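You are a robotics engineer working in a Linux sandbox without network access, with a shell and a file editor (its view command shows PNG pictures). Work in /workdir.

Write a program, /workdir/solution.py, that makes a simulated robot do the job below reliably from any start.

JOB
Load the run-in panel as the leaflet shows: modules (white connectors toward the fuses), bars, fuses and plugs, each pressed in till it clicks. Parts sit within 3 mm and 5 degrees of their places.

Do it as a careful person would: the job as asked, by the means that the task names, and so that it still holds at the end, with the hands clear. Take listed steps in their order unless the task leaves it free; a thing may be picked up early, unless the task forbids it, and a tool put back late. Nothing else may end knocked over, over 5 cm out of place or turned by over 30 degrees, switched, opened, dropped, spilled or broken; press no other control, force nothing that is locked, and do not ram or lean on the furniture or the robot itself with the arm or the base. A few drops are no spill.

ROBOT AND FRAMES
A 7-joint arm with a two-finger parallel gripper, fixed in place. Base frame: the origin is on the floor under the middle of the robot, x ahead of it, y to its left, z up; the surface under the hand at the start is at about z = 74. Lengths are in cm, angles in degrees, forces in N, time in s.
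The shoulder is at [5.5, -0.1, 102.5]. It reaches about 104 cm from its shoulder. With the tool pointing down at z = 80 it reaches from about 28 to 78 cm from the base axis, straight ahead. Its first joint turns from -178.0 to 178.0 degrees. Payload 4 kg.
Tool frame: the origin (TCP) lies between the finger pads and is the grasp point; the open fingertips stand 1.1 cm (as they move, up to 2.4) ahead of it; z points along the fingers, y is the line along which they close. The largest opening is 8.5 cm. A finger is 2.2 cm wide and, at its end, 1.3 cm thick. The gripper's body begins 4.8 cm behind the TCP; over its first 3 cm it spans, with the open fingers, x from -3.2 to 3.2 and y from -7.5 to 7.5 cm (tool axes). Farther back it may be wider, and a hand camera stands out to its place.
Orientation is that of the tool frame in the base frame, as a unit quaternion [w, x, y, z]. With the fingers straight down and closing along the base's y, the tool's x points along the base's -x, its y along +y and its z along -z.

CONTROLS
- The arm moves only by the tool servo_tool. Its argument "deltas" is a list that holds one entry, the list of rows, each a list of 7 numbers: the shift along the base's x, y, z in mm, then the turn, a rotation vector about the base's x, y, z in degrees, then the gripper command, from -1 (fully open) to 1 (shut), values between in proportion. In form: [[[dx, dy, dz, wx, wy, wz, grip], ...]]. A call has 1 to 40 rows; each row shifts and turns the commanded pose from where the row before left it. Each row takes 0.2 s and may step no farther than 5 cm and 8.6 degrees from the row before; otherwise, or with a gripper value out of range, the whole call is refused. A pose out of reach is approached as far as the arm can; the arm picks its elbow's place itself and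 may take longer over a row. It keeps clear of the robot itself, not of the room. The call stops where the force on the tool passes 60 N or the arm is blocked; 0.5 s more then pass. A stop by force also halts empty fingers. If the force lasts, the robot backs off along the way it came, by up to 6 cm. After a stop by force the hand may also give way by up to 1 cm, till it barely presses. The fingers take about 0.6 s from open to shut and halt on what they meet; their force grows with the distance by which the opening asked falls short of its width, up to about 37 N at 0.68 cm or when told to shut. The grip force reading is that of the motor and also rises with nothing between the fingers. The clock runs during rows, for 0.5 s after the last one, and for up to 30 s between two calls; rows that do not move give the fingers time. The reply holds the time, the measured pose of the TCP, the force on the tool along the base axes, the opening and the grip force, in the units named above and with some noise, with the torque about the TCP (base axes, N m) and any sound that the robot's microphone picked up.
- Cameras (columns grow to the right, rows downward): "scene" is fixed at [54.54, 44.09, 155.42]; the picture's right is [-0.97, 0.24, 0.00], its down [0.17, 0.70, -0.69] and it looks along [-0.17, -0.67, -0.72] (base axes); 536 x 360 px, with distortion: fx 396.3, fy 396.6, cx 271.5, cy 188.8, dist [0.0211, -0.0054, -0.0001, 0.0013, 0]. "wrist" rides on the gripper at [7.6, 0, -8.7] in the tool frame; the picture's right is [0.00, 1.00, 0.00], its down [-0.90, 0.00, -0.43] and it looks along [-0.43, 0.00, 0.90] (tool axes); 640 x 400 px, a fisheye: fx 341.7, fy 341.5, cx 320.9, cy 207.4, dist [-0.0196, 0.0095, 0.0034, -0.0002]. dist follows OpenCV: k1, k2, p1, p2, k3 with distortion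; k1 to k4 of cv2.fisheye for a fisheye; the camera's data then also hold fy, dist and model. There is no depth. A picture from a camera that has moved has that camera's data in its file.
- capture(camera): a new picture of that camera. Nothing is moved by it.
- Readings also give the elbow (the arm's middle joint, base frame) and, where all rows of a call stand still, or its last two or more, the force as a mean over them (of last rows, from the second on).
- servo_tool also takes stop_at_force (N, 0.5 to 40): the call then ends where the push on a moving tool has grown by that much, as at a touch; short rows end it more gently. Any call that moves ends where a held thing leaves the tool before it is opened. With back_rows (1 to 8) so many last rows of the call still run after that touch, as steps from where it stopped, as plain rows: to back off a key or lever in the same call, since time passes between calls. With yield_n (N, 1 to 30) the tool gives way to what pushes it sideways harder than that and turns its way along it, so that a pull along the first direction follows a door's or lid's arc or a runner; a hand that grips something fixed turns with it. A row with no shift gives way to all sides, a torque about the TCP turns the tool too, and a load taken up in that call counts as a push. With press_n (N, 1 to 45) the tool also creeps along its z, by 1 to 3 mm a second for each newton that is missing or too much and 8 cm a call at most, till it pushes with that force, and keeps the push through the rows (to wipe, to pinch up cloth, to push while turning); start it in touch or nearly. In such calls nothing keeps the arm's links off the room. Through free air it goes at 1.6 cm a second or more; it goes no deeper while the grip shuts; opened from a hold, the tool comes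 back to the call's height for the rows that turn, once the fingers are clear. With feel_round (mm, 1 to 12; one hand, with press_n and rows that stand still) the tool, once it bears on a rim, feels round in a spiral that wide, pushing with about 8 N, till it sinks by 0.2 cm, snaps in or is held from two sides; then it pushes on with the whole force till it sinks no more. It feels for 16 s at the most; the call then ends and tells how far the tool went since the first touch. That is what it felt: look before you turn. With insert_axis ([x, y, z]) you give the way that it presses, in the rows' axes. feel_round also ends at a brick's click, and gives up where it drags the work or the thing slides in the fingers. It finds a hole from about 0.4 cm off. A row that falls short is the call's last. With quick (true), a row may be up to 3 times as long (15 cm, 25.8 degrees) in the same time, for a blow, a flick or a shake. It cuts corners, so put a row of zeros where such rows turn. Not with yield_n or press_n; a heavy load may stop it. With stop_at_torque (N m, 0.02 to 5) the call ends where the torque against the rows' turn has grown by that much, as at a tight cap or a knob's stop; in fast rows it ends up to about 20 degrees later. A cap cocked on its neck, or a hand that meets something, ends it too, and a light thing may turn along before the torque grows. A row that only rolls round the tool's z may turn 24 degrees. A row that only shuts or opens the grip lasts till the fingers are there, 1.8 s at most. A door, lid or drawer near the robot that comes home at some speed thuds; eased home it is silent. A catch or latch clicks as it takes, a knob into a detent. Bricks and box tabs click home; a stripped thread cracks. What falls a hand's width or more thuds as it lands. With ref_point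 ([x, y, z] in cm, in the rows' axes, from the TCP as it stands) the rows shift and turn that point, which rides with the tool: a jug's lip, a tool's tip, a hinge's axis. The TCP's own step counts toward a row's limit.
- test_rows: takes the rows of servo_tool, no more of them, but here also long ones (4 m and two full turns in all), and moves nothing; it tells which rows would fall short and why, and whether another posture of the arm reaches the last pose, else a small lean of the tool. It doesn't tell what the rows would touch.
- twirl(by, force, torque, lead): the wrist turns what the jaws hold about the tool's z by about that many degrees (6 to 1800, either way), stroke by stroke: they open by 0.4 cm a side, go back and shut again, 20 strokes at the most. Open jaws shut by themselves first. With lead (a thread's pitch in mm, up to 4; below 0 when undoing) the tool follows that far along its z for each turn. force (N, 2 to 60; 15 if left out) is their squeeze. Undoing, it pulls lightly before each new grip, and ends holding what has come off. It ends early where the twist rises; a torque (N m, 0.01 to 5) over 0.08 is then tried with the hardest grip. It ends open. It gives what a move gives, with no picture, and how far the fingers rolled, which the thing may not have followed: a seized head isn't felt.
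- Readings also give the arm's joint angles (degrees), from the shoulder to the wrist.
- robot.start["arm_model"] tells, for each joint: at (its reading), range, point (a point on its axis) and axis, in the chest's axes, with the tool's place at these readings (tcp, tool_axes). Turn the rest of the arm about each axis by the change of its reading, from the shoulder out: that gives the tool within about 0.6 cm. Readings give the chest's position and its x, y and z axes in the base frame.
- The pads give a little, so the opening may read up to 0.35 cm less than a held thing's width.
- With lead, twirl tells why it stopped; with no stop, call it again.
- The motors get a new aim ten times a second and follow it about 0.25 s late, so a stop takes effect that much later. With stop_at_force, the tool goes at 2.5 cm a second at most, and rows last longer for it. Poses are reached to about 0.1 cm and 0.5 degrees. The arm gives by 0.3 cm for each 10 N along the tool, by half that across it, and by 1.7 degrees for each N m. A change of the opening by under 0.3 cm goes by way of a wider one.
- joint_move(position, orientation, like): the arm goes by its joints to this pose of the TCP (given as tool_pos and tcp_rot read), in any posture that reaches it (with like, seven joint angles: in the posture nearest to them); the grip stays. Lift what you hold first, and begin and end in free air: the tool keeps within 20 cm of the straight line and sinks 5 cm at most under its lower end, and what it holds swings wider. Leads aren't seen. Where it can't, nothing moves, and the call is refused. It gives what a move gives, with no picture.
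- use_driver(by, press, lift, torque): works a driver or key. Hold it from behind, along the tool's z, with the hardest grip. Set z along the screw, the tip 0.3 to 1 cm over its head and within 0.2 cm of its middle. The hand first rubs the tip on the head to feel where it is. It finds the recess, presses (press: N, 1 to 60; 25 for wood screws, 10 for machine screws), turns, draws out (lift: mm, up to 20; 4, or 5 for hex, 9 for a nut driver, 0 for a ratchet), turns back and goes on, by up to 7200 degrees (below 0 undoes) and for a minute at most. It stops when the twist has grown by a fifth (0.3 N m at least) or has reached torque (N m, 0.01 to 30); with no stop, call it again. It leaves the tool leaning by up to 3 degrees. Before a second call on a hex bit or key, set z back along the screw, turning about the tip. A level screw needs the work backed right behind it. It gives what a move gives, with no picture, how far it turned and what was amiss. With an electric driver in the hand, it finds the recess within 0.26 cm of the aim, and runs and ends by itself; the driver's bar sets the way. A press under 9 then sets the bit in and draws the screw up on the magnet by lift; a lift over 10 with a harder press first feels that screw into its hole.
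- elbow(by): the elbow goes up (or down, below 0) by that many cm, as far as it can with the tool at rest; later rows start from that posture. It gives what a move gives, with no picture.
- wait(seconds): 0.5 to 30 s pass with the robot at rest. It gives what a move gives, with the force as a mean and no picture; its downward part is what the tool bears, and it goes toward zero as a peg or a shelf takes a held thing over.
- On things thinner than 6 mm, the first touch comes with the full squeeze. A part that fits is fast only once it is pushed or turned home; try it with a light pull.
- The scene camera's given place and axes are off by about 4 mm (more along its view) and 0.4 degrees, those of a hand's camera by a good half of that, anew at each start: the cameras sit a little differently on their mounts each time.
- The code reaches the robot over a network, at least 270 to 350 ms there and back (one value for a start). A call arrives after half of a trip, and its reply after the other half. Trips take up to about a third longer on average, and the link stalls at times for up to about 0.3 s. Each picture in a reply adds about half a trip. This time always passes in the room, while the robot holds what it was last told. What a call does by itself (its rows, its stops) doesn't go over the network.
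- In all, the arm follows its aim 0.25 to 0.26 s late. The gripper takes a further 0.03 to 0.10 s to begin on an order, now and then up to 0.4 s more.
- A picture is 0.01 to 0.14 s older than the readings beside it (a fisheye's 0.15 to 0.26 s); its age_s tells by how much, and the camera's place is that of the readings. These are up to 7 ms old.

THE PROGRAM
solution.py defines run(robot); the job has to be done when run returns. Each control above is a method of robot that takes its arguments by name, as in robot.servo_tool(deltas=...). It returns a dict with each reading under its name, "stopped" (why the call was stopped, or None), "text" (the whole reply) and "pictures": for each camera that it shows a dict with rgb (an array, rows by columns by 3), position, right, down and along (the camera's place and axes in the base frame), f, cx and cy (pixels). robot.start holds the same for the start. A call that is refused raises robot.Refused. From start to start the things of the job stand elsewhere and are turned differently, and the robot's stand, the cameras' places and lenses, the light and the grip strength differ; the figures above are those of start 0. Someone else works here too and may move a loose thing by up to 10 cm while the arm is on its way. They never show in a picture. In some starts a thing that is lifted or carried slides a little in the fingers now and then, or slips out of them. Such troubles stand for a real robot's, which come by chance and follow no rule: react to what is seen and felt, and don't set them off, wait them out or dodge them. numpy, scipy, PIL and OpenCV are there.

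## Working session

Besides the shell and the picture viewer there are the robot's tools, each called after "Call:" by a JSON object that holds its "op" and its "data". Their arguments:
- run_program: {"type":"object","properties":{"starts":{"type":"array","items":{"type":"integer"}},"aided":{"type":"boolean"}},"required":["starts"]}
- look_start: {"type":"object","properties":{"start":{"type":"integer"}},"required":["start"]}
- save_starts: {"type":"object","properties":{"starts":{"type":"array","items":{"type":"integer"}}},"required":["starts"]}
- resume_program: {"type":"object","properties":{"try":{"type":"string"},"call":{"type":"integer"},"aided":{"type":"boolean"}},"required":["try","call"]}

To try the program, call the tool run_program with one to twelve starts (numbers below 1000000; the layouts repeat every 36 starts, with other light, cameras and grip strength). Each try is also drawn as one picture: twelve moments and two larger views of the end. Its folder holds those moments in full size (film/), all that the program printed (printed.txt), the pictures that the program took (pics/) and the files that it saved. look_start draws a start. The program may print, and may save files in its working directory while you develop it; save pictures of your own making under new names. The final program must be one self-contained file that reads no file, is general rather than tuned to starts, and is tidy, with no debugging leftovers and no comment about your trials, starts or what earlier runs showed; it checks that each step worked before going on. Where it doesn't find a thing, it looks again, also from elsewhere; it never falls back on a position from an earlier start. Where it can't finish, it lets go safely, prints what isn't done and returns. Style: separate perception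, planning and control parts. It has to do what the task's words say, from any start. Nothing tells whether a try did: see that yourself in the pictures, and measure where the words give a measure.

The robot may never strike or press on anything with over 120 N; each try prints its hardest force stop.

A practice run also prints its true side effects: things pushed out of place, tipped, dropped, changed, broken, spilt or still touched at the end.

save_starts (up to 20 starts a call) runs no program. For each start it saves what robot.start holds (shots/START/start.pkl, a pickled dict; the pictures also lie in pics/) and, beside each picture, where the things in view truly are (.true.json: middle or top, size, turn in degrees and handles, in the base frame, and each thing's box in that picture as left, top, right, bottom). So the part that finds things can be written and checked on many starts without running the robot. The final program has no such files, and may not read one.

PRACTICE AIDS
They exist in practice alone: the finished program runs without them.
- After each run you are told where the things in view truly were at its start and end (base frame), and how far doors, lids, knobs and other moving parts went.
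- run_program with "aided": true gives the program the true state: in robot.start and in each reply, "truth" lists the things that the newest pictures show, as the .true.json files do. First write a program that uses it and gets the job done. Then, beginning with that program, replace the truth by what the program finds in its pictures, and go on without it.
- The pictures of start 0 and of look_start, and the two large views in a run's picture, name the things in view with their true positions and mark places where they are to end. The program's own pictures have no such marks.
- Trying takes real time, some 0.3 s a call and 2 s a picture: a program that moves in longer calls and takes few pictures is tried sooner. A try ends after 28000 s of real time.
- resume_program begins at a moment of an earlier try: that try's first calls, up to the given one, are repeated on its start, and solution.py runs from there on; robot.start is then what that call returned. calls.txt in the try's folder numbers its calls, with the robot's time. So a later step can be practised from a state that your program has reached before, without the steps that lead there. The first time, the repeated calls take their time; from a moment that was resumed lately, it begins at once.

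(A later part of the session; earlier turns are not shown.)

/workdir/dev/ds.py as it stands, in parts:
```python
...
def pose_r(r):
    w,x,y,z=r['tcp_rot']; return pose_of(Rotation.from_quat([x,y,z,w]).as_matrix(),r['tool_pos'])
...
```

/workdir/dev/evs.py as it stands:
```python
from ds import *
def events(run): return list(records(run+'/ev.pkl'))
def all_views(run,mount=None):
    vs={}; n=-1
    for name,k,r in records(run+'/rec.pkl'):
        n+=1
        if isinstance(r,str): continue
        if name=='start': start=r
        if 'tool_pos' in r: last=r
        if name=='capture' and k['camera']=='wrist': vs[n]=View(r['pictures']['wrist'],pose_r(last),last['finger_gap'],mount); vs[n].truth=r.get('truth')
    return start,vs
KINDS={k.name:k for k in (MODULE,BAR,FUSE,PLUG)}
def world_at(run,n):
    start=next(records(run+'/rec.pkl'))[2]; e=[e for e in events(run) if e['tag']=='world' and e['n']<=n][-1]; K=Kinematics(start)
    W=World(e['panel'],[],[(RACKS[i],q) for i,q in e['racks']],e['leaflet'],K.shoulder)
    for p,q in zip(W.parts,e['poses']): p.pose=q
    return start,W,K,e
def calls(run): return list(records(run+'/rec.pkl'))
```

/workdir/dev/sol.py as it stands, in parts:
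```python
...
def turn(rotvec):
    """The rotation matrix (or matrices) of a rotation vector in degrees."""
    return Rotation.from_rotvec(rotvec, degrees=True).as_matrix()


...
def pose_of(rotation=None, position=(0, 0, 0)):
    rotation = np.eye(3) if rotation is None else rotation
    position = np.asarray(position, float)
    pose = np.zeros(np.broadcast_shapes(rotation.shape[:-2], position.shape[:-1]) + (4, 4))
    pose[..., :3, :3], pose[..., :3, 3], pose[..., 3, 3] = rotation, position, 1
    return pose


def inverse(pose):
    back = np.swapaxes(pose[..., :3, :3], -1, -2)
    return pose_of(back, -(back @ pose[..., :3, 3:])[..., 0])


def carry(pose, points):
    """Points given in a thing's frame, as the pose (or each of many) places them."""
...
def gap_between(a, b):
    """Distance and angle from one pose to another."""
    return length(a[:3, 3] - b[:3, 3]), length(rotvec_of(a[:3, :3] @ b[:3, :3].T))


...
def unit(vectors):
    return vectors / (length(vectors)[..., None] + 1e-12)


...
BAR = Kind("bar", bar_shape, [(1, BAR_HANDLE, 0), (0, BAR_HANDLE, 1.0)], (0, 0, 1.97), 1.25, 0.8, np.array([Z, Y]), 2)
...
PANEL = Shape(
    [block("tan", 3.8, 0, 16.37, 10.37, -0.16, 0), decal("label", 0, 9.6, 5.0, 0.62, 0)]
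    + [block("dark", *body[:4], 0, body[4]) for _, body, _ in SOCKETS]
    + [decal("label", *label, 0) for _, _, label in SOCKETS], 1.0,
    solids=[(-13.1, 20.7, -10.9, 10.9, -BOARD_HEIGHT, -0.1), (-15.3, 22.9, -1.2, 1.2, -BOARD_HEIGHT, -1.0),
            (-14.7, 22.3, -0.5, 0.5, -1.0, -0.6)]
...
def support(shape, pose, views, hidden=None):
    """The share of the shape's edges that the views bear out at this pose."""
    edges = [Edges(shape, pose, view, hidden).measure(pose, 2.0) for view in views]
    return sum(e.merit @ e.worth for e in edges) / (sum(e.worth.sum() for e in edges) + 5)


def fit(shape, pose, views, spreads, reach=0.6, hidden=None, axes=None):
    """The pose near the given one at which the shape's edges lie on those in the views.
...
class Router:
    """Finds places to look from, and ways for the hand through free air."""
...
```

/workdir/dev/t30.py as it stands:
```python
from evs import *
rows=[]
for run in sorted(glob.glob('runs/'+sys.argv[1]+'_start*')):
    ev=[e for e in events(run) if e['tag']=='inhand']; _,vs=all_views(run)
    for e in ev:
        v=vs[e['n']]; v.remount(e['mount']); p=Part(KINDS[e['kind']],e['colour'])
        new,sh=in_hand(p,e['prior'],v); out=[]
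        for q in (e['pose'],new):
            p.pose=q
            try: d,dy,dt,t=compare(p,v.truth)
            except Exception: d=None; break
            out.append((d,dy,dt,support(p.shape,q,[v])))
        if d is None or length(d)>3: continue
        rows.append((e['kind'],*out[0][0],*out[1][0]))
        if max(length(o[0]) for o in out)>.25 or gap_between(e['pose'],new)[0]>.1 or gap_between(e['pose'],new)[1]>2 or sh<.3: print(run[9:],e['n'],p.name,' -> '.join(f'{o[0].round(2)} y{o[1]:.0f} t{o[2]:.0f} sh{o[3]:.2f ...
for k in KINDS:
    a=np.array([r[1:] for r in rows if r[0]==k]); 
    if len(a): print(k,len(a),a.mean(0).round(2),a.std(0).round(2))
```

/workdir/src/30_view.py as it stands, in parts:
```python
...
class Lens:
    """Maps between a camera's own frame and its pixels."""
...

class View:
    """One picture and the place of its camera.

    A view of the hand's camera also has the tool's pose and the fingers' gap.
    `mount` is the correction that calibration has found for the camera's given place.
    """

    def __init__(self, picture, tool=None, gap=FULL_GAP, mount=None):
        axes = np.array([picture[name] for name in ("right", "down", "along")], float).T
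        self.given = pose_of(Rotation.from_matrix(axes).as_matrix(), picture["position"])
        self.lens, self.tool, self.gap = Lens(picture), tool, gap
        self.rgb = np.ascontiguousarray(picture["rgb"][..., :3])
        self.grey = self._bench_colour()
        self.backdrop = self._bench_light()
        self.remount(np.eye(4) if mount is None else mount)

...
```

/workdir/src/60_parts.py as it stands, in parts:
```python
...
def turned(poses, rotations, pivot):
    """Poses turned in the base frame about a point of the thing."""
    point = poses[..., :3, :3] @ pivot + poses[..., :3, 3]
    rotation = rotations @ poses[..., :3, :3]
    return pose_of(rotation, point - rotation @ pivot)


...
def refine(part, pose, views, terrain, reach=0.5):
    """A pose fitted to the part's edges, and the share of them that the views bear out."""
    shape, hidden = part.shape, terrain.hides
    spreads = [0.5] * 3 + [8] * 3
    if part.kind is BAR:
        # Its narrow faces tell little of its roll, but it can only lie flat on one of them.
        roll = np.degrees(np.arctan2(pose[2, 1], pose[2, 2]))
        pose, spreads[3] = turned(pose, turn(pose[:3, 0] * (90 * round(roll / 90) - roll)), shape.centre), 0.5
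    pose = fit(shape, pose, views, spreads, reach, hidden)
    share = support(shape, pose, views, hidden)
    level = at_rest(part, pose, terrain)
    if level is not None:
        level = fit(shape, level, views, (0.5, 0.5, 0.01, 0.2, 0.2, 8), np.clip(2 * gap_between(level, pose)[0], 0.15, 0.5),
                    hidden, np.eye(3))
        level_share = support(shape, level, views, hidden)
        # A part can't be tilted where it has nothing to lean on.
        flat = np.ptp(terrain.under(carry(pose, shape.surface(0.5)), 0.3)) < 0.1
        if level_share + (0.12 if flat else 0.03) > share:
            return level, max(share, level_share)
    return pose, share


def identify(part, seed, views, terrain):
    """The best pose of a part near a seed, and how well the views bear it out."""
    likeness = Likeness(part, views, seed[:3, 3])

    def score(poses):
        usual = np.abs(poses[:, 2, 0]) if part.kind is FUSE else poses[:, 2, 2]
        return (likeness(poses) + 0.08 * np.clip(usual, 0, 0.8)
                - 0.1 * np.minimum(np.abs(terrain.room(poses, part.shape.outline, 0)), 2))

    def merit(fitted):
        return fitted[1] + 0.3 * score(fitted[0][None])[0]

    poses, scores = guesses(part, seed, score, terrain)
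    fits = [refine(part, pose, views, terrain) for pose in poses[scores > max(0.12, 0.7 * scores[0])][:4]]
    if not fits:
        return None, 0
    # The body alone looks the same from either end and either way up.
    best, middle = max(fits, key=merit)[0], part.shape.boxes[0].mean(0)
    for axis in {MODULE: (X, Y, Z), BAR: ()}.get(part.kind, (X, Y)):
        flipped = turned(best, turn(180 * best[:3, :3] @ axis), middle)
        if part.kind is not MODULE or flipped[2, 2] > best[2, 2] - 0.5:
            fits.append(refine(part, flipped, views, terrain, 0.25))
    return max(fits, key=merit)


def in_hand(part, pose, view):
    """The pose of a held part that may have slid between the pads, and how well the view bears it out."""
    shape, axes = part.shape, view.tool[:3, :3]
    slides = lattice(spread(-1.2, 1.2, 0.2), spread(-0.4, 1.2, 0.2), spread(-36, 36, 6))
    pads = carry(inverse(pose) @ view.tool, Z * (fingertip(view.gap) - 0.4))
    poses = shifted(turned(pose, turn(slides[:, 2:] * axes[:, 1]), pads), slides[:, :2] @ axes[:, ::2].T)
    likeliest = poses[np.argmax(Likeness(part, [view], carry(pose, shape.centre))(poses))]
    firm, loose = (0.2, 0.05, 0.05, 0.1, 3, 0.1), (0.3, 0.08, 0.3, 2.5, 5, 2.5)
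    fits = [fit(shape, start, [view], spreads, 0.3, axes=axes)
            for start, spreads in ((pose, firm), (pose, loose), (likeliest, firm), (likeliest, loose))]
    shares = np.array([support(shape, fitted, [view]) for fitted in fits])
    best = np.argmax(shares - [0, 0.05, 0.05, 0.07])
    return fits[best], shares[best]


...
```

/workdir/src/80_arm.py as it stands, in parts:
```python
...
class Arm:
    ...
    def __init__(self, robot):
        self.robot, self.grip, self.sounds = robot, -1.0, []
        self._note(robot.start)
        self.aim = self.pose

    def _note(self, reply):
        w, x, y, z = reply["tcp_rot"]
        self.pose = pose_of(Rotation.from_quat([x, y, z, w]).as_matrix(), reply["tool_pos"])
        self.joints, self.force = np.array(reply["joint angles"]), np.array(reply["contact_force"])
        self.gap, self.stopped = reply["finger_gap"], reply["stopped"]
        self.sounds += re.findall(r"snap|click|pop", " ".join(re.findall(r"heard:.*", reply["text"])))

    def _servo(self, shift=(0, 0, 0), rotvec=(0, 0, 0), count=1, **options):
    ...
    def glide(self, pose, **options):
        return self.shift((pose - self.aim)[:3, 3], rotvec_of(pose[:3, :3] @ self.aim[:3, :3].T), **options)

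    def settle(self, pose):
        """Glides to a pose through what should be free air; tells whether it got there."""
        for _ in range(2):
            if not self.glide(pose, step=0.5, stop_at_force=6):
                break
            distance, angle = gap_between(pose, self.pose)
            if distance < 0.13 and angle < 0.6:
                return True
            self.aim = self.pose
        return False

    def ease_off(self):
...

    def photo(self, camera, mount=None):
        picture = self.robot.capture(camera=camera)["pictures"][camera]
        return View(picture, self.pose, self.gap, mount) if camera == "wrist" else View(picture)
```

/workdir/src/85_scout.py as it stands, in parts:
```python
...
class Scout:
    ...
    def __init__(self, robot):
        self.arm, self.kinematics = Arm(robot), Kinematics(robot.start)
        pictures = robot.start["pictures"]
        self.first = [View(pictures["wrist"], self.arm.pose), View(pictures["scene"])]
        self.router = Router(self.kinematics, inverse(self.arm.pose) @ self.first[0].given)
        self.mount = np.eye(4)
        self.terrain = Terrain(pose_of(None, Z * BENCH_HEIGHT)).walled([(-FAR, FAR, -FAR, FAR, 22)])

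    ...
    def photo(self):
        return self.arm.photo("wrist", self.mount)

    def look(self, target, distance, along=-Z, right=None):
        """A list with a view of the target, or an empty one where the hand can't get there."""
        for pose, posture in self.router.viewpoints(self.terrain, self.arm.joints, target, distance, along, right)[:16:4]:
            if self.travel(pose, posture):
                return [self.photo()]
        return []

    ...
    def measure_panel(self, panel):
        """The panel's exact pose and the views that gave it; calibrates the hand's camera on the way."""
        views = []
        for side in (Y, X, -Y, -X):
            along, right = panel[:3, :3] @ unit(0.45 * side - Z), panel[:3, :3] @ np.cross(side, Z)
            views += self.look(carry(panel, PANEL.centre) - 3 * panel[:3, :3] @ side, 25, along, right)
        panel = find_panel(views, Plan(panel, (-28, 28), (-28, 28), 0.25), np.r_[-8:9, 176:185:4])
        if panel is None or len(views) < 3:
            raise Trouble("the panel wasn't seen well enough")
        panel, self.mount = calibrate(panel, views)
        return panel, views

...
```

```bash
cd /workdir && python3 - <<'E'
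def sub(p,*pairs):
    s=open(p).read()
    for a,b in pairs:
        assert s.count(a)==1,(p,a,s.count(a))
        s=s.replace(a,b)
    open(p,'w').write(s)
sub('src/30_view.py',('''class View:
    """One picture''','''def camera_pose(picture):
    axes = np.array([picture[name] for name in ("right", "down", "along")], float).T
    return pose_of(Rotation.from_matrix(axes).as_matrix(), picture["position"])


class View:
    """One picture'''),('''        axes = np.array([picture[name] for name in ("right", "down", "along")], float).T
        self.given = pose_of(Rotation.from_matrix(axes).as_matrix(), picture["position"])
        self.lens, self.tool, self.gap = Lens(picture), tool, gap
''','''        self.given, self.lens, self.tool, self.gap = camera_pose(picture), Lens(picture), tool, gap
'''))
sub('src/80_arm.py',('''        self.robot, self.grip, self.sounds = robot, -1.0, []
        self._note(robot.start)
        self.aim = self.pose
''','''        self.robot, self.grip = robot, -1.0
        # How many more latches were heard to take than to let go, and whether the last one took.
        self.latches, self.clicked = 0, False
        self._note(robot.start)
        self.aim = self.pose
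        self.camera = inverse(self.pose) @ camera_pose(robot.start["pictures"]["wrist"])

    def _listen(self, reply):
        for sound in re.findall(r"snap|click|pop", " ".join(re.findall(r"heard:.*", reply["text"]))):
            self.clicked = sound != "pop"
            self.latches += 1 if self.clicked else -1
'''),('''        self.sounds += re.findall(r"snap|click|pop", " ".join(re.findall(r"heard:.*", reply["text"])))
''','''        self._listen(reply)
'''),('''        for _ in range(2):
            if not self.glide(pose, step=0.5, stop_at_force=6):
                break
            distance, angle = gap_between(pose, self.pose)
            if distance < 0.13 and angle < 0.6:
                return True
            self.aim = self.pose
        return False
''','''        return self.glide(pose, step=0.5, stop_at_force=6) and gap_between(pose, self.pose)[0] < 0.4
'''),('''    def photo(self, camera, mount=None):
        picture = self.robot.capture(camera=camera)["pictures"][camera]
        return View(picture, self.pose, self.gap, mount) if camera == "wrist" else View(picture)
''','''    def photo(self, mount):
        reply = self.robot.capture(camera="wrist")
        self._listen(reply)
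        picture = reply["pictures"]["wrist"]
        return View(picture, camera_pose(picture) @ inverse(self.camera), self.gap, mount)
'''))
sub('src/85_scout.py',("Router(self.kinematics, inverse(self.arm.pose) @ self.first[0].given)","Router(self.kinematics, self.arm.camera)"),
('self.arm.photo("wrist", self.mount)','self.arm.photo(self.mount)'),
('''        for side in (Y, X, -Y, -X):
            along, right = panel[:3, :3] @ unit(0.45 * side - Z), panel[:3, :3] @ np.cross(side, Z)
            views += self.look(carry(panel, PANEL.centre) - 3 * panel[:3, :3] @ side, 25, along, right)
''','''        # The camera must lean to all its own sides, or an error of its place would pass for one of the panel's.
        for side, right in ((X, X), (X, Y), (X, -X), (-X, -X), (-X, -Y), (-X, X)):
            along, right = panel[:3, :3] @ unit(0.9 * side - Z), panel[:3, :3] @ right
            views += self.look(carry(panel, PANEL.centre - 3 * side), 22, along, right)
'''))
sub('src/60_parts.py',('''    spreads = [0.5] * 3 + [8] * 3
    if part.kind is BAR:
        # Its narrow faces tell little of its roll, but it can only lie flat on one of them.
        roll = np.degrees(np.arctan2(pose[2, 1], pose[2, 2]))
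        pose, spreads[3] = turned(pose, turn(pose[:3, 0] * (90 * round(roll / 90) - roll)), shape.centre), 0.5
    pose = fit(shape, pose, views, spreads, reach, hidden)
    share = support(shape, pose, views, hidden)
''','''    start, pose = pose, fit(shape, pose, views, (0.5, 0.5, 0.5, 8, 8, 8), reach, hidden)
    share = support(shape, pose, views, hidden)
    if part.kind is BAR:
        # Its narrow faces tell little of its roll, and it seldom lies other than flat on one of them.
        roll = np.degrees(np.arctan2(start[2, 1], start[2, 2]))
        square = turned(start, turn(start[:3, 0] * (90 * round(roll / 90) - roll)), shape.centre)
        square = fit(shape, square, views, (0.5, 0.5, 0.5, 0.5, 8, 8), reach, hidden)
        if support(shape, square, views, hidden) + 0.07 > share:
            pose, share = square, support(shape, square, views, hidden)
'''),
('''    """The best pose of a part near a seed, and how well the views bear it out."""
''','''    """The best pose of a part near a seed, and how well the views bear it out."""
    if not views:
        return None, 0
'''),
("firm, loose = (0.2, 0.05, 0.05, 0.1, 3, 0.1), (0.3, 0.08, 0.3, 2.5, 5, 2.5)","firm, loose = (0.2, 0.05, 0.02, 0.1, 6, 0.1), (0.3, 0.08, 0.3, 2.5, 6, 2.5)"),
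("shares - [0, 0.05, 0.05, 0.07]","shares - [0, 0.08, 0.06, 0.08]"))
E
./build.sh; python3 - <<'E'
p='/workdir/dev/evs.py'; s=open(p).read()
s=s.replace("if name=='start': start=r","if name=='start': start=r; cam=inverse(pose_r(r))@camera_pose(r['pictures']['wrist'])").replace("View(r['pictures']['wrist'],pose_r(last),","View(r['pictures']['wrist'],camera_pose(r['pictures']['wrist'])@inverse(cam),")
open(p,'w').write(s)
E
OMP_NUM_THREADS=1 python3 dev/t30.py 012 | grep -v module
```

```text
start1 526 bar [-0.03  0.12  0.24] y0 t1 sh0.61 -> [-0.03  0.12  0.25] y0 t1 sh0.62 tilt 0
start17 303 pink fuse [ 0.03 -0.02  0.07] y0 t-3 sh0.48 -> [ 0.03 -0.02  0.07] y0 t-1 sh0.49 tilt 4
start17 353 purple fuse [-0.   -0.06  0.08] y0 t-4 sh0.35 -> [-0.   -0.08  0.08] y0 t-2 sh0.36 tilt 5
start17 407 yellow plug [-0.02  0.08 -0.02] y-0 t-1 sh0.57 -> [-0.02  0.19 -0.17] y0 t0 sh0.66 tilt 2
start25 362 pink fuse [ 0.04 -0.    0.11] y1 t-7 sh0.17 -> [ 0.03 -0.01  0.11] y1 t-7 sh0.17 tilt 7
start25 444 orange fuse [ 0.05 -0.07  0.05] y1 t-4 sh0.25 -> [ 0.09  0.06 -0.01] y0 t-2 sh0.35 tilt 5
start25 482 orange fuse [-0.08 -0.05 -0.16] y81 t0 sh0.37 -> [-0.11 -0.07 -0.16] y81 t4 sh0.38 tilt 90
start25 612 yellow plug [-0.02  0.   -0.05] y0 t-3 sh0.47 -> [ 0.06  0.09 -0.19] y-0 t-2 sh0.55 tilt 3
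start26 294 bar [ 0.07 -0.01 -0.05] y-0 t-1 sh0.62 -> [ 0.18  0.09 -0.05] y-0 t-2 sh0.63 tilt 2
start26 353 pink fuse [ 0.04 -0.06  0.08] y-1 t-3 sh0.45 -> [ 0.04 -0.05  0.09] y-1 t-1 sh0.47 tilt 4
start26 358 pink fuse [-0.03 -0.05  0.05] y-1 t-4 sh0.38 -> [-0.02 -0.03  0.07] y-1 t-1 sh0.40 tilt 4
start26 448 purple fuse [ 0.01 -0.02  0.06] y1 t-5 sh0.38 -> [ 0.01 -0.02  0.07] y1 t-1 sh0.41 tilt 5
start27 319 bar [-0.03  0.24 -0.17] y-0 t-1 sh0.58 -> [-0.03  0.24 -0.18] y-0 t-1 sh0.58 tilt 1
start27 324 bar [-0.05  0.26 -0.13] y0 t0 sh0.61 -> [-0.05  0.27 -0.14] y0 t0 sh0.61 tilt 0
start4 336 pink fuse [-0.06  0.06  0.12] y75 t2 sh0.43 -> [-0.08  0.06  0.14] y75 t6 sh0.45 tilt 89
start4 391 orange fuse [ 0.08 -0.04  0.03] y-2 t-5 sh0.38 -> [ 0.07 -0.05  0.02] y-2 t-3 sh0.38 tilt 6
start4 430 purple fuse [-0.2  -0.15 -0.1 ] y88 t1 sh0.43 -> [-0.19 -0.16 -0.1 ] y88 t2 sh0.44 tilt 90
start4 456 purple fuse [-0.    0.03  0.05] y1 t-3 sh0.44 -> [-0.01  0.03  0.06] y1 t-1 sh0.44 tilt 4
start6 437 orange fuse [0.04 0.13 0.08] y-1 t-2 sh0.42 -> [-0.25 -0.16  0.21] y-1 t11 sh0.48 tilt 2
bar 23 [-0.    0.05 -0.03  0.    0.05 -0.03] [0.05 0.1  0.09 0.06 0.1  0.1 ]
fuse 49 [-0.01  0.    0.02 -0.01  0.    0.02] [0.07 0.06 0.08 0.08 0.06 0.09]
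plug 10 [ 0.   -0.01 -0.04  0.01  0.01 -0.07] [0.05 0.06 0.05 0.05 0.09 0.08]
```

```bash
cd /workdir && wc -l src/* && cat build.sh
```

```text
   102 src/10_geometry.py
   225 src/20_models.py
   187 src/30_view.py
   130 src/40_fit.py
   138 src/50_fixtures.py
   185 src/60_parts.py
   101 src/65_world.py
   232 src/70_reach.py
   264 src/75_grasps.py
    98 src/80_arm.py
    87 src/85_scout.py
   296 src/90_job.py
  2045 total
#!/bin/bash
cd /workdir; cat src/[0-9]*.py > dev/sol.py; python3 -m py_compile dev/sol.py || exit 1
if [ "$1" = final ]; then cp dev/sol.py solution.py; elif [ -n "$1" ]; then cat dev/sol.py "$1" > solution.py; fi
```

```bash
cd /workdir && cat src/90_job.py
```

```text
# =============================================================================
# Control: handling one part
# =============================================================================

class Handler:
    """Takes a part, brings it to its goal and lets go of it, checking each step."""

    def __init__(self, scout, world, planner):
        self.scout, self.arm, self.world, self.planner = scout, scout.arm, world, planner
        self.held = None

    def reaches(self, tool):
        """Brings the hand, and what it holds, to a place above this pose; tells whether it got there."""
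        self.scout.terrain = self.world.terrain()
        load = carry(inverse(self.held.grasp), self.held.part.shape.outline) if self.held else NO_LOAD
        joints, strain = self.scout.kinematics.solve(above(tool)[None], tool[None])
        return np.isfinite(strain[0]) and self.scout.travel(above(tool), joints[0], load)

    def hover(self, tool):
        arrived = self.reaches(tool)
        if self.held:
            self.check_hold(self.held)
        if not arrived:
            self.planner.failed.append(tool)
            raise Trouble("the hand couldn't get there")

    def take(self, move):
        """Goes down from above the part, grips it and lifts it."""
        arm, part = self.arm, move.part
        tool = part.pose @ move.grasp
        arm.open_to(move.width + 2 * move.spare)
        if arm.settle(above(tool, 1.5 + min(part.shape.radius, 1.5))):
            arm.glide(above(tool, 0.5), step=0.5, stop_at_force=5)
        if not arm.stopped:
            # A thin part needs all of its height, so the pads feel for the ground beside it.
            arm.glide(above(tool, -0.12 if part.kind is FUSE else 0), step=0.08, stop_at_force=2.5)
        if gap_between(tool, arm.pose)[0] > 0.3:
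            self.planner.failed.append(tool)
            raise Trouble("the fingers met something on their way down")
        arm.ease_off()
        arm.open_to(0)
        if not self.holds(move):
            self.planner.failed.append(tool)
            raise Trouble("the fingers didn't close on it as they should")
        # The pads have drawn it to their middle and squared it up.
        slip = (arm.pose[:3, 3] - tool[:3, 3]) @ tool[:3, :3] * [1, 0, 1]
        move.grasp = move.grasp @ pose_of(None, slip)
        part.pose, part.views = None, []
        self.held = move
        arm.glide(above(arm.pose), step=1.0)
        self.check_hold(move)

    def holds(self, move):
        return -0.5 < self.arm.gap - move.width < 0.2

    def check_hold(self, move):
        if not self.holds(move):
            raise Trouble("it slipped out of the fingers")

    def line_up(self, move):
        """Lowers the part to just above its goal, and finds out on the way how the fingers hold it by now."""
        part, arm = move.part, self.arm
        clearance = part.kind.entry if move.seat else 0
        free = arm.settle(shifted(move.goal @ move.grasp, Z * (clearance + 1.2)))
        self.check_hold(move)
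        pose, share = in_hand(part, arm.pose @ inverse(move.grasp), self.scout.photo())
        if share < 0.25 or not free:
            raise Trouble("it isn't held as it should be")
        move.grasp = inverse(pose) @ arm.pose
        if move.seat and not self.planner.has_room(move, move.goal):
            raise Trouble("it has slid too far in the fingers")
        arm.settle(shifted(move.goal @ move.grasp, Z * (clearance + 0.4)))

    def latched(self):
        """Whether the last thing heard from a latch is that it took."""
        return [sound for sound in self.arm.sounds if sound != "thud"][-1:] in (["snap"], ["click"])

    def insert(self, move):
        """Presses the part that the fingers hold into its seat."""
        arm = self.arm

        def height():
            return (arm.pose @ inverse(move.grasp))[2, 3] - move.goal[2, 3]

        arm.sounds.clear()
        for attempt in range(3):
            if attempt:
                arm.shift(Z * (move.part.kind.entry + 1.0 - height()))
                self.line_up(move)
            arm.shift(-Z * (height() + 0.35), step=0.1, stop_at_force=6)
            if not self.latched() and height() < 0.6 * move.part.kind.entry:
                arm.shift(-Z * 1.0, step=0.1, stop_at_force=18)
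            if not self.latched() and height() > 0.2 and attempt:
                arm.feel_round(15, 4)
            self.check_hold(move)
            if self.latched() or height() < 0.2:
                return
        raise Trouble("it doesn't go in")

    def set_down(self, move):
        self.arm.glide(shifted(move.goal @ move.grasp, -Z * 0.3), step=0.1, stop_at_force=2.5)

    def let_go(self, move):
        """Opens the fingers a little and draws them clear."""
        arm = self.arm
        arm.ease_off()
        move.part.pose, self.held = arm.pose @ inverse(move.grasp), None
        arm.open_to(move.width + 2 * (SNUG if move.seat else ROOMY))
        arm.shift(Z * 1.5, step=0.4)
        arm.shift(Z * (HOVER - 1.5))
        arm.open_to(FULL_GAP)

    def put_down(self, move):
        """Gets rid of a part that can't go on as it is held: on a free spot, or else on what is below it."""
        arm = self.arm
        arm.shift(Z * 3)
        move.seat = None
        for goal in itertools.islice(self.planner.put_away(move), 4):
            if self.reaches(goal @ move.grasp) or arm.is_empty():
                break
        if not arm.is_empty():
            arm.shift(Z * (self.world.bench[2, 3] - arm.pose[2, 3]), step=0.25, stop_at_force=3)
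        self.let_go(move)

    def back_off(self, move):
        """Frees the fingers from whatever they have met, and draws them clear."""
        self.held = None
        self.arm.open_to(max(self.arm.gap + 0.6, move.width + 2 * move.spare))
        self.arm.glide(above(self.arm.pose, 4), step=1.0)
        self.arm.open_to(FULL_GAP)

    def press(self, part):
        """Presses on a part in its seat with the shut fingertips; tells whether it clicked home."""
        arm = self.arm
        tools, costs = self.planner.pressing(part, carry(part.pose, part.kind.press), 0.5)
        if not np.isfinite(costs.min()):
            return False
        tool = tools[costs.argmin()]
        self.hover(tool)
        arm.open_to(0)
        arm.settle(above(tool, part.kind.entry + 0.5))
        arm.glide(above(tool, -1.0), step=0.12, stop_at_force=20)
        arm.glide(above(tool))
        arm.open_to(FULL_GAP)
        return self.latched()

    def drag(self, drag):
        """Goes down from above a part with the fingers shut, and slides it along the bench."""
        arm = self.arm
        arm.open_to(0)
        if arm.settle(above(drag.tool, 0.8)):
            arm.glide(above(drag.tool, -0.6), step=0.08, stop_at_force=2)
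            arm.wipe(drag.shift, 4)
        arm.shift(Z * HOVER, step=1.0)
        arm.open_to(FULL_GAP)
        self.planner.failed.append(drag.tool)


# =============================================================================
# Control: the job
# =============================================================================

class Job:
    """Surveys the bench and works through the leaflet's steps."""

    ATTEMPTS = 14

    def __init__(self, robot):
        self.scout = Scout(robot)
        self.arm, self.world, self.planner, self.handler = self.scout.arm, None, None, None

    def survey(self):
        scout = self.scout
        panel = scout.find_panel()
        scout.terrain = wary_terrain(bare_terrain(panel, scout.kinematics.shoulder))
        panel, views = scout.measure_panel(panel)
        views += scout.survey(panel, SURVEY_SPOTS)
        panel, scout.mount = calibrate(panel, views)
        bench = shifted(panel, -Z * BOARD_HEIGHT)
        self.world = World(panel, read_labels(panel, views[:4]), find_racks(bench, views),
                           find_leaflet(bench, views + scout.first[1:]), scout.kinematics.shoulder)
        self.world.search(views)
        self.planner = Planner(self.world, scout.kinematics)
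        self.handler = Handler(scout, self.world, self.planner)

    def find(self, part, near=None):
        """Looks for a lost part: round where it last was, then all over the bench."""
        scout, world = self.scout, self.world
        part.pose, part.seat, part.views = None, None, []
        scout.terrain = world.terrain().walled([(-FAR, FAR, -FAR, FAR, 4.5)])
        if near is not None:
            near = np.r_[near[:2], world.bench[2, 3] + 1]
            world.search(scout.look_twice(near, 25), near, 16)
        for spots in (SURVEY_SPOTS, OTHER_SPOTS):
            if part.pose is None:
                world.search(scout.survey(world.panel, spots))

    def inspect(self, part, tool):
        """Brings the hand over a part and tells whether it lies as thought; if not, looks for it."""
        self.handler.hover(tool)
        if self.world.confirm(part, self.scout.photo()):
            return True
        self.find(part, part.centre())
        return False

    def approach(self, parts, seats):
        """The move to make next, with the hand over its part; or None to try anew."""
        move = self.planner.next_move(parts, seats, self.arm.pose)
        if move is None:
            self.loosen(parts, seats)
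        elif self.inspect(move.part, move.part.pose @ move.grasp):
            move = self.planner.next_move([move.part], seats, self.arm.pose)
            distance, angle = gap_between(above(move.part.pose @ move.grasp), self.arm.pose) if move else (FAR, 0)
            if distance < 3 and angle < 20:
                return move
        return None

    def loosen(self, parts, seats):
        """Slides one of the parts, none of which can be gripped as it lies, into the open."""
        part = next((part for part in parts if self.planner.drag(part)), None)
        if part is None:
            raise Trouble("there is no way to take it")
        if self.inspect(part, self.planner.drag(part).tool) and not self.planner.next_move([part], seats):
            drag = self.planner.drag(part)
            if drag:
                self.handler.hover(drag.tool)
                self.handler.drag(drag)
                self.find(part, part.centre() + drag.shift / 2)

    def carry_out(self, move):
        handler, part = self.handler, move.part
        handler.take(move)
        handler.hover(move.goal @ move.grasp)
        handler.line_up(move)
        if move.seat:
            handler.insert(move)
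        else:
            handler.set_down(move)
        handler.let_go(move)
        if move.seat:
            part.pose = move.goal
            if not (handler.latched() or handler.press(part)):
                raise Trouble("it didn't click")
            if not self.world.sits(part, move.goal, [self.scout.photo()]):
                raise Trouble("it doesn't sit in its place")
            part.seat = move.seat

    def recover(self, move):
        """After a step that failed: frees the hand, draws it clear and looks for the part again."""
        if self.handler.held and not self.arm.is_empty():
            self.handler.put_down(move)
        else:
            self.handler.back_off(move)
        self.find(move.part, carry(self.arm.pose, Z * 2))

    def load(self, kind, colour):
        """Gets one more part of this kind and colour into its seat."""
        why = "it wasn't found"
        for _ in range(self.ATTEMPTS):
            loose = self.world.loose(kind, colour)
            if all(part.pose is None for part in loose):
                self.find(loose[0])
            parts, move = [part for part in loose if part.pose is not None], None
            if not parts:
                break
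            try:
                move = self.approach(parts, self.world.empty_seats(kind, colour))
                if move:
                    self.carry_out(move)
                    if move.part.seat:
                        return
            except Trouble as trouble:
                why = str(trouble)
                print(f"{loose[0].name}: {why}; trying again")
                if move:
                    self.recover(move)
                else:
                    self.find(parts[0], parts[0].centre())
        raise Trouble(f"{loose[0].name}: {why}")

    def withdraw(self):
        self.arm.shift(Z * 8)


def run(robot):
    job = Job(robot)
    try:
        job.survey()
        for kind, colours in STEPS:
            for colour in colours:
                job.load(kind, colour)
    except Trouble as trouble:
        print(f"Stopped: {trouble}")
    job.withdraw()
    missing = [part.name for part in job.world.parts if not part.seat] if job.world else ["everything"]
    print("Not done: " + ", ".join(missing) if missing else "The panel is loaded.")
```

```bash
cd /workdir && cat src/80_arm.py src/85_scout.py
```

```text
# =============================================================================
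# Control: the arm
# =============================================================================

class Arm:
    """Sends moves to the robot and keeps its latest readings, and the pose that it was last told to take."""

    STIFFNESS = 2.6  # N per mm

    def __init__(self, robot):
        self.robot, self.grip = robot, -1.0
        # How many more latches were heard to take than to let go, and whether the last one took.
        self.latches, self.clicked = 0, False
        self._note(robot.start)
        self.aim = self.pose
        self.camera = inverse(self.pose) @ camera_pose(robot.start["pictures"]["wrist"])

    def _listen(self, reply):
        for sound in re.findall(r"snap|click|pop", " ".join(re.findall(r"heard:.*", reply["text"]))):
            self.clicked = sound != "pop"
            self.latches += 1 if self.clicked else -1

    def _note(self, reply):
        w, x, y, z = reply["tcp_rot"]
        self.pose = pose_of(Rotation.from_quat([x, y, z, w]).as_matrix(), reply["tool_pos"])
        self.joints, self.force = np.array(reply["joint angles"]), np.array(reply["contact_force"])
        self.gap, self.stopped = reply["finger_gap"], reply["stopped"]
        self._listen(reply)

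    def _servo(self, shift=(0, 0, 0), rotvec=(0, 0, 0), count=1, **options):
        """Shifts and turns the aim in so many equal rows; tells whether nothing stopped it."""
        start, shift, rotvec = self.aim, np.array(shift, float), np.array(rotvec, float)
        row = [*(10 * shift / count).tolist(), *(rotvec / count).tolist(), self.grip]
        for done in range(0, count, 40):
            self._note(self.robot.servo_tool(deltas=[[row] * min(40, count - done)], **options))
            if self.stopped:
                break
        share = np.clip((self.pose - start)[:3, 3] @ shift / (shift @ shift + 1e-9), 0, 1) if self.stopped else 1
        self.aim = pose_of(turn(share * rotvec) @ start[:3, :3], start[:3, 3] + share * shift)
        if "press_n" in options or gap_between(self.aim, self.pose)[0] > 0.5:
            self.aim = self.pose
        return not self.stopped

    def jump(self, pose, joints):
        """Goes to a pose by the joints; tells whether it got there."""
        x, y, z, w = Rotation.from_matrix(pose[:3, :3]).as_quat().tolist()
        try:
            self._note(self.robot.joint_move(position=pose[:3, 3].tolist(), orientation=[w, x, y, z], like=joints.tolist()))
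        except self.robot.Refused:
            self.stopped = None
            return False
        self.aim = self.pose if self.stopped else pose
        return not self.stopped

    def shift(self, shift, rotvec=(0, 0, 0), step=2.5, **options):
        """Moves in a straight line, by `step` cm a row; tells whether nothing stopped it."""
        count = int(max(np.linalg.norm(shift) / step, np.linalg.norm(rotvec) / 5)) + 1
        return self._servo(shift, rotvec, count, **options)

    def glide(self, pose, **options):
        return self.shift((pose - self.aim)[:3, 3], rotvec_of(pose[:3, :3] @ self.aim[:3, :3].T), **options)

    def settle(self, pose):
        """Glides to a pose through what should be free air; tells whether it got there."""
        return self.glide(pose, step=0.5, stop_at_force=6) and gap_between(pose, self.pose)[0] < 0.4

    def ease_off(self):
        """Rises until the tool hardly presses any more."""
        for _ in range(4):
            if self.force[2] < 2:
                break
            self._servo(Z * (self.force[2] - 0.7) / self.STIFFNESS / 10)

    def feel_round(self, force, width):
        """Presses down and feels round for a hole, within so many mm."""
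        self._servo(count=3, press_n=force, feel_round=width, insert_axis=[0, 0, -1])

    def wipe(self, shift, force):
        """Slides along while it keeps pressing down."""
        self.shift(shift, step=0.15, press_n=force, insert_axis=[0, 0, -1])

    def open_to(self, gap):
        grip = float(np.clip(1 - gap / 4.26, -1, 1))
        if grip != self.grip:
            self.grip = grip
            self._servo()

    def is_empty(self):
        """Whether the fingers, told to shut, have nothing between them."""
        return self.gap < 0.1

    def photo(self, mount):
        reply = self.robot.capture(camera="wrist")
        self._listen(reply)
        picture = reply["pictures"]["wrist"]
        return View(picture, camera_pose(picture) @ inverse(self.camera), self.gap, mount)


# =============================================================================
# Control: looking around
# =============================================================================

class Trouble(Exception):
    """A step didn't work."""


class Scout:
    """Moves the hand through free air and gathers what its camera shows."""

    def __init__(self, robot):
        self.arm, self.kinematics = Arm(robot), Kinematics(robot.start)
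        pictures = robot.start["pictures"]
        self.first = [View(pictures["wrist"], self.arm.pose), View(pictures["scene"])]
        self.router = Router(self.kinematics, self.arm.camera)
        self.mount = np.eye(4)
        self.terrain = Terrain(pose_of(None, Z * BENCH_HEIGHT)).walled([(-FAR, FAR, -FAR, FAR, 22)])

    def _go(self, stop):
        """Goes to a stop, in shorter legs where the robot refuses a long one; tells whether it got there."""
        for longest in (self.router.LEG, 35, 15):
            if all(self.arm.jump(*leg) for leg in self.router.legs((self.arm.pose, self.arm.joints), stop, longest)):
                return True
            if self.arm.stopped:
                break
        return False

    def travel(self, goal, joints, load=NO_LOAD):
        """Brings the hand to a pose, with about these joint angles; tells whether it got there."""
        for tried in range(2):
            routes = self.router.routes(self.terrain, (self.arm.pose, self.arm.joints), (goal, joints), load)
            route = next(itertools.islice(routes, 2 * tried, None), None)
            if route and all(self._go(stop) for stop in route):
                return True
            if not route or self.arm.stopped:
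                break
        return False

    def photo(self):
        return self.arm.photo(self.mount)

    def look(self, target, distance, along=-Z, right=None):
        """A list with a view of the target, or an empty one where the hand can't get there."""
        for pose, posture in self.router.viewpoints(self.terrain, self.arm.joints, target, distance, along, right)[:16:4]:
            if self.travel(pose, posture):
                return [self.photo()]
        return []

    def find_panel(self):
        """The panel's rough pose, from the first pictures or else from a look around."""
        plan = Plan(pose_of(None, Z * (BENCH_HEIGHT + BOARD_HEIGHT)), (-30, 100), (-100, 100), 0.8)
        views = self.first
        for bearing in (0, -45, 45, -90, 90, None):
            panel = find_panel(views, plan, np.arange(0, 360, 5))
            if panel is not None:
                return panel
            if bearing is not None:
                views = views + self.look(turn(Z * bearing) @ (45 * X) + Z * BENCH_HEIGHT, 48)
        raise Trouble("the panel wasn't found")

    def measure_panel(self, panel):
        """The panel's exact pose and the views that gave it; calibrates the hand's camera on the way."""
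        views = []
        # The camera must lean to all its own sides, or an error of its place would pass for one of the panel's.
        for side, right in ((X, X), (X, Y), (X, -X), (-X, -X), (-X, -Y), (-X, X)):
            along, right = panel[:3, :3] @ unit(0.9 * side - Z), panel[:3, :3] @ right
            views += self.look(carry(panel, PANEL.centre - 3 * side), 22, along, right)
        panel = find_panel(views, Plan(panel, (-28, 28), (-28, 28), 0.25), np.r_[-8:9, 176:185:4])
        if panel is None or len(views) < 3:
            raise Trouble("the panel wasn't seen well enough")
        panel, self.mount = calibrate(panel, views)
        return panel, views

    def survey(self, panel, spots):
        """Views of these spots of the bench."""
        return [view for x, y in spots for view in self.look(carry(panel, [x, y, -BOARD_HEIGHT]), 33)]

    def look_twice(self, target, distance):
        """Views of the target from two sides."""
        outward = unit((target - self.kinematics.shoulder) * [1, 1, 0])
        return [view for side in (-1, 1)
                for view in self.look(target, distance, unit(0.4 * side * np.cross(Z, outward) + 0.15 * outward - Z))]
```

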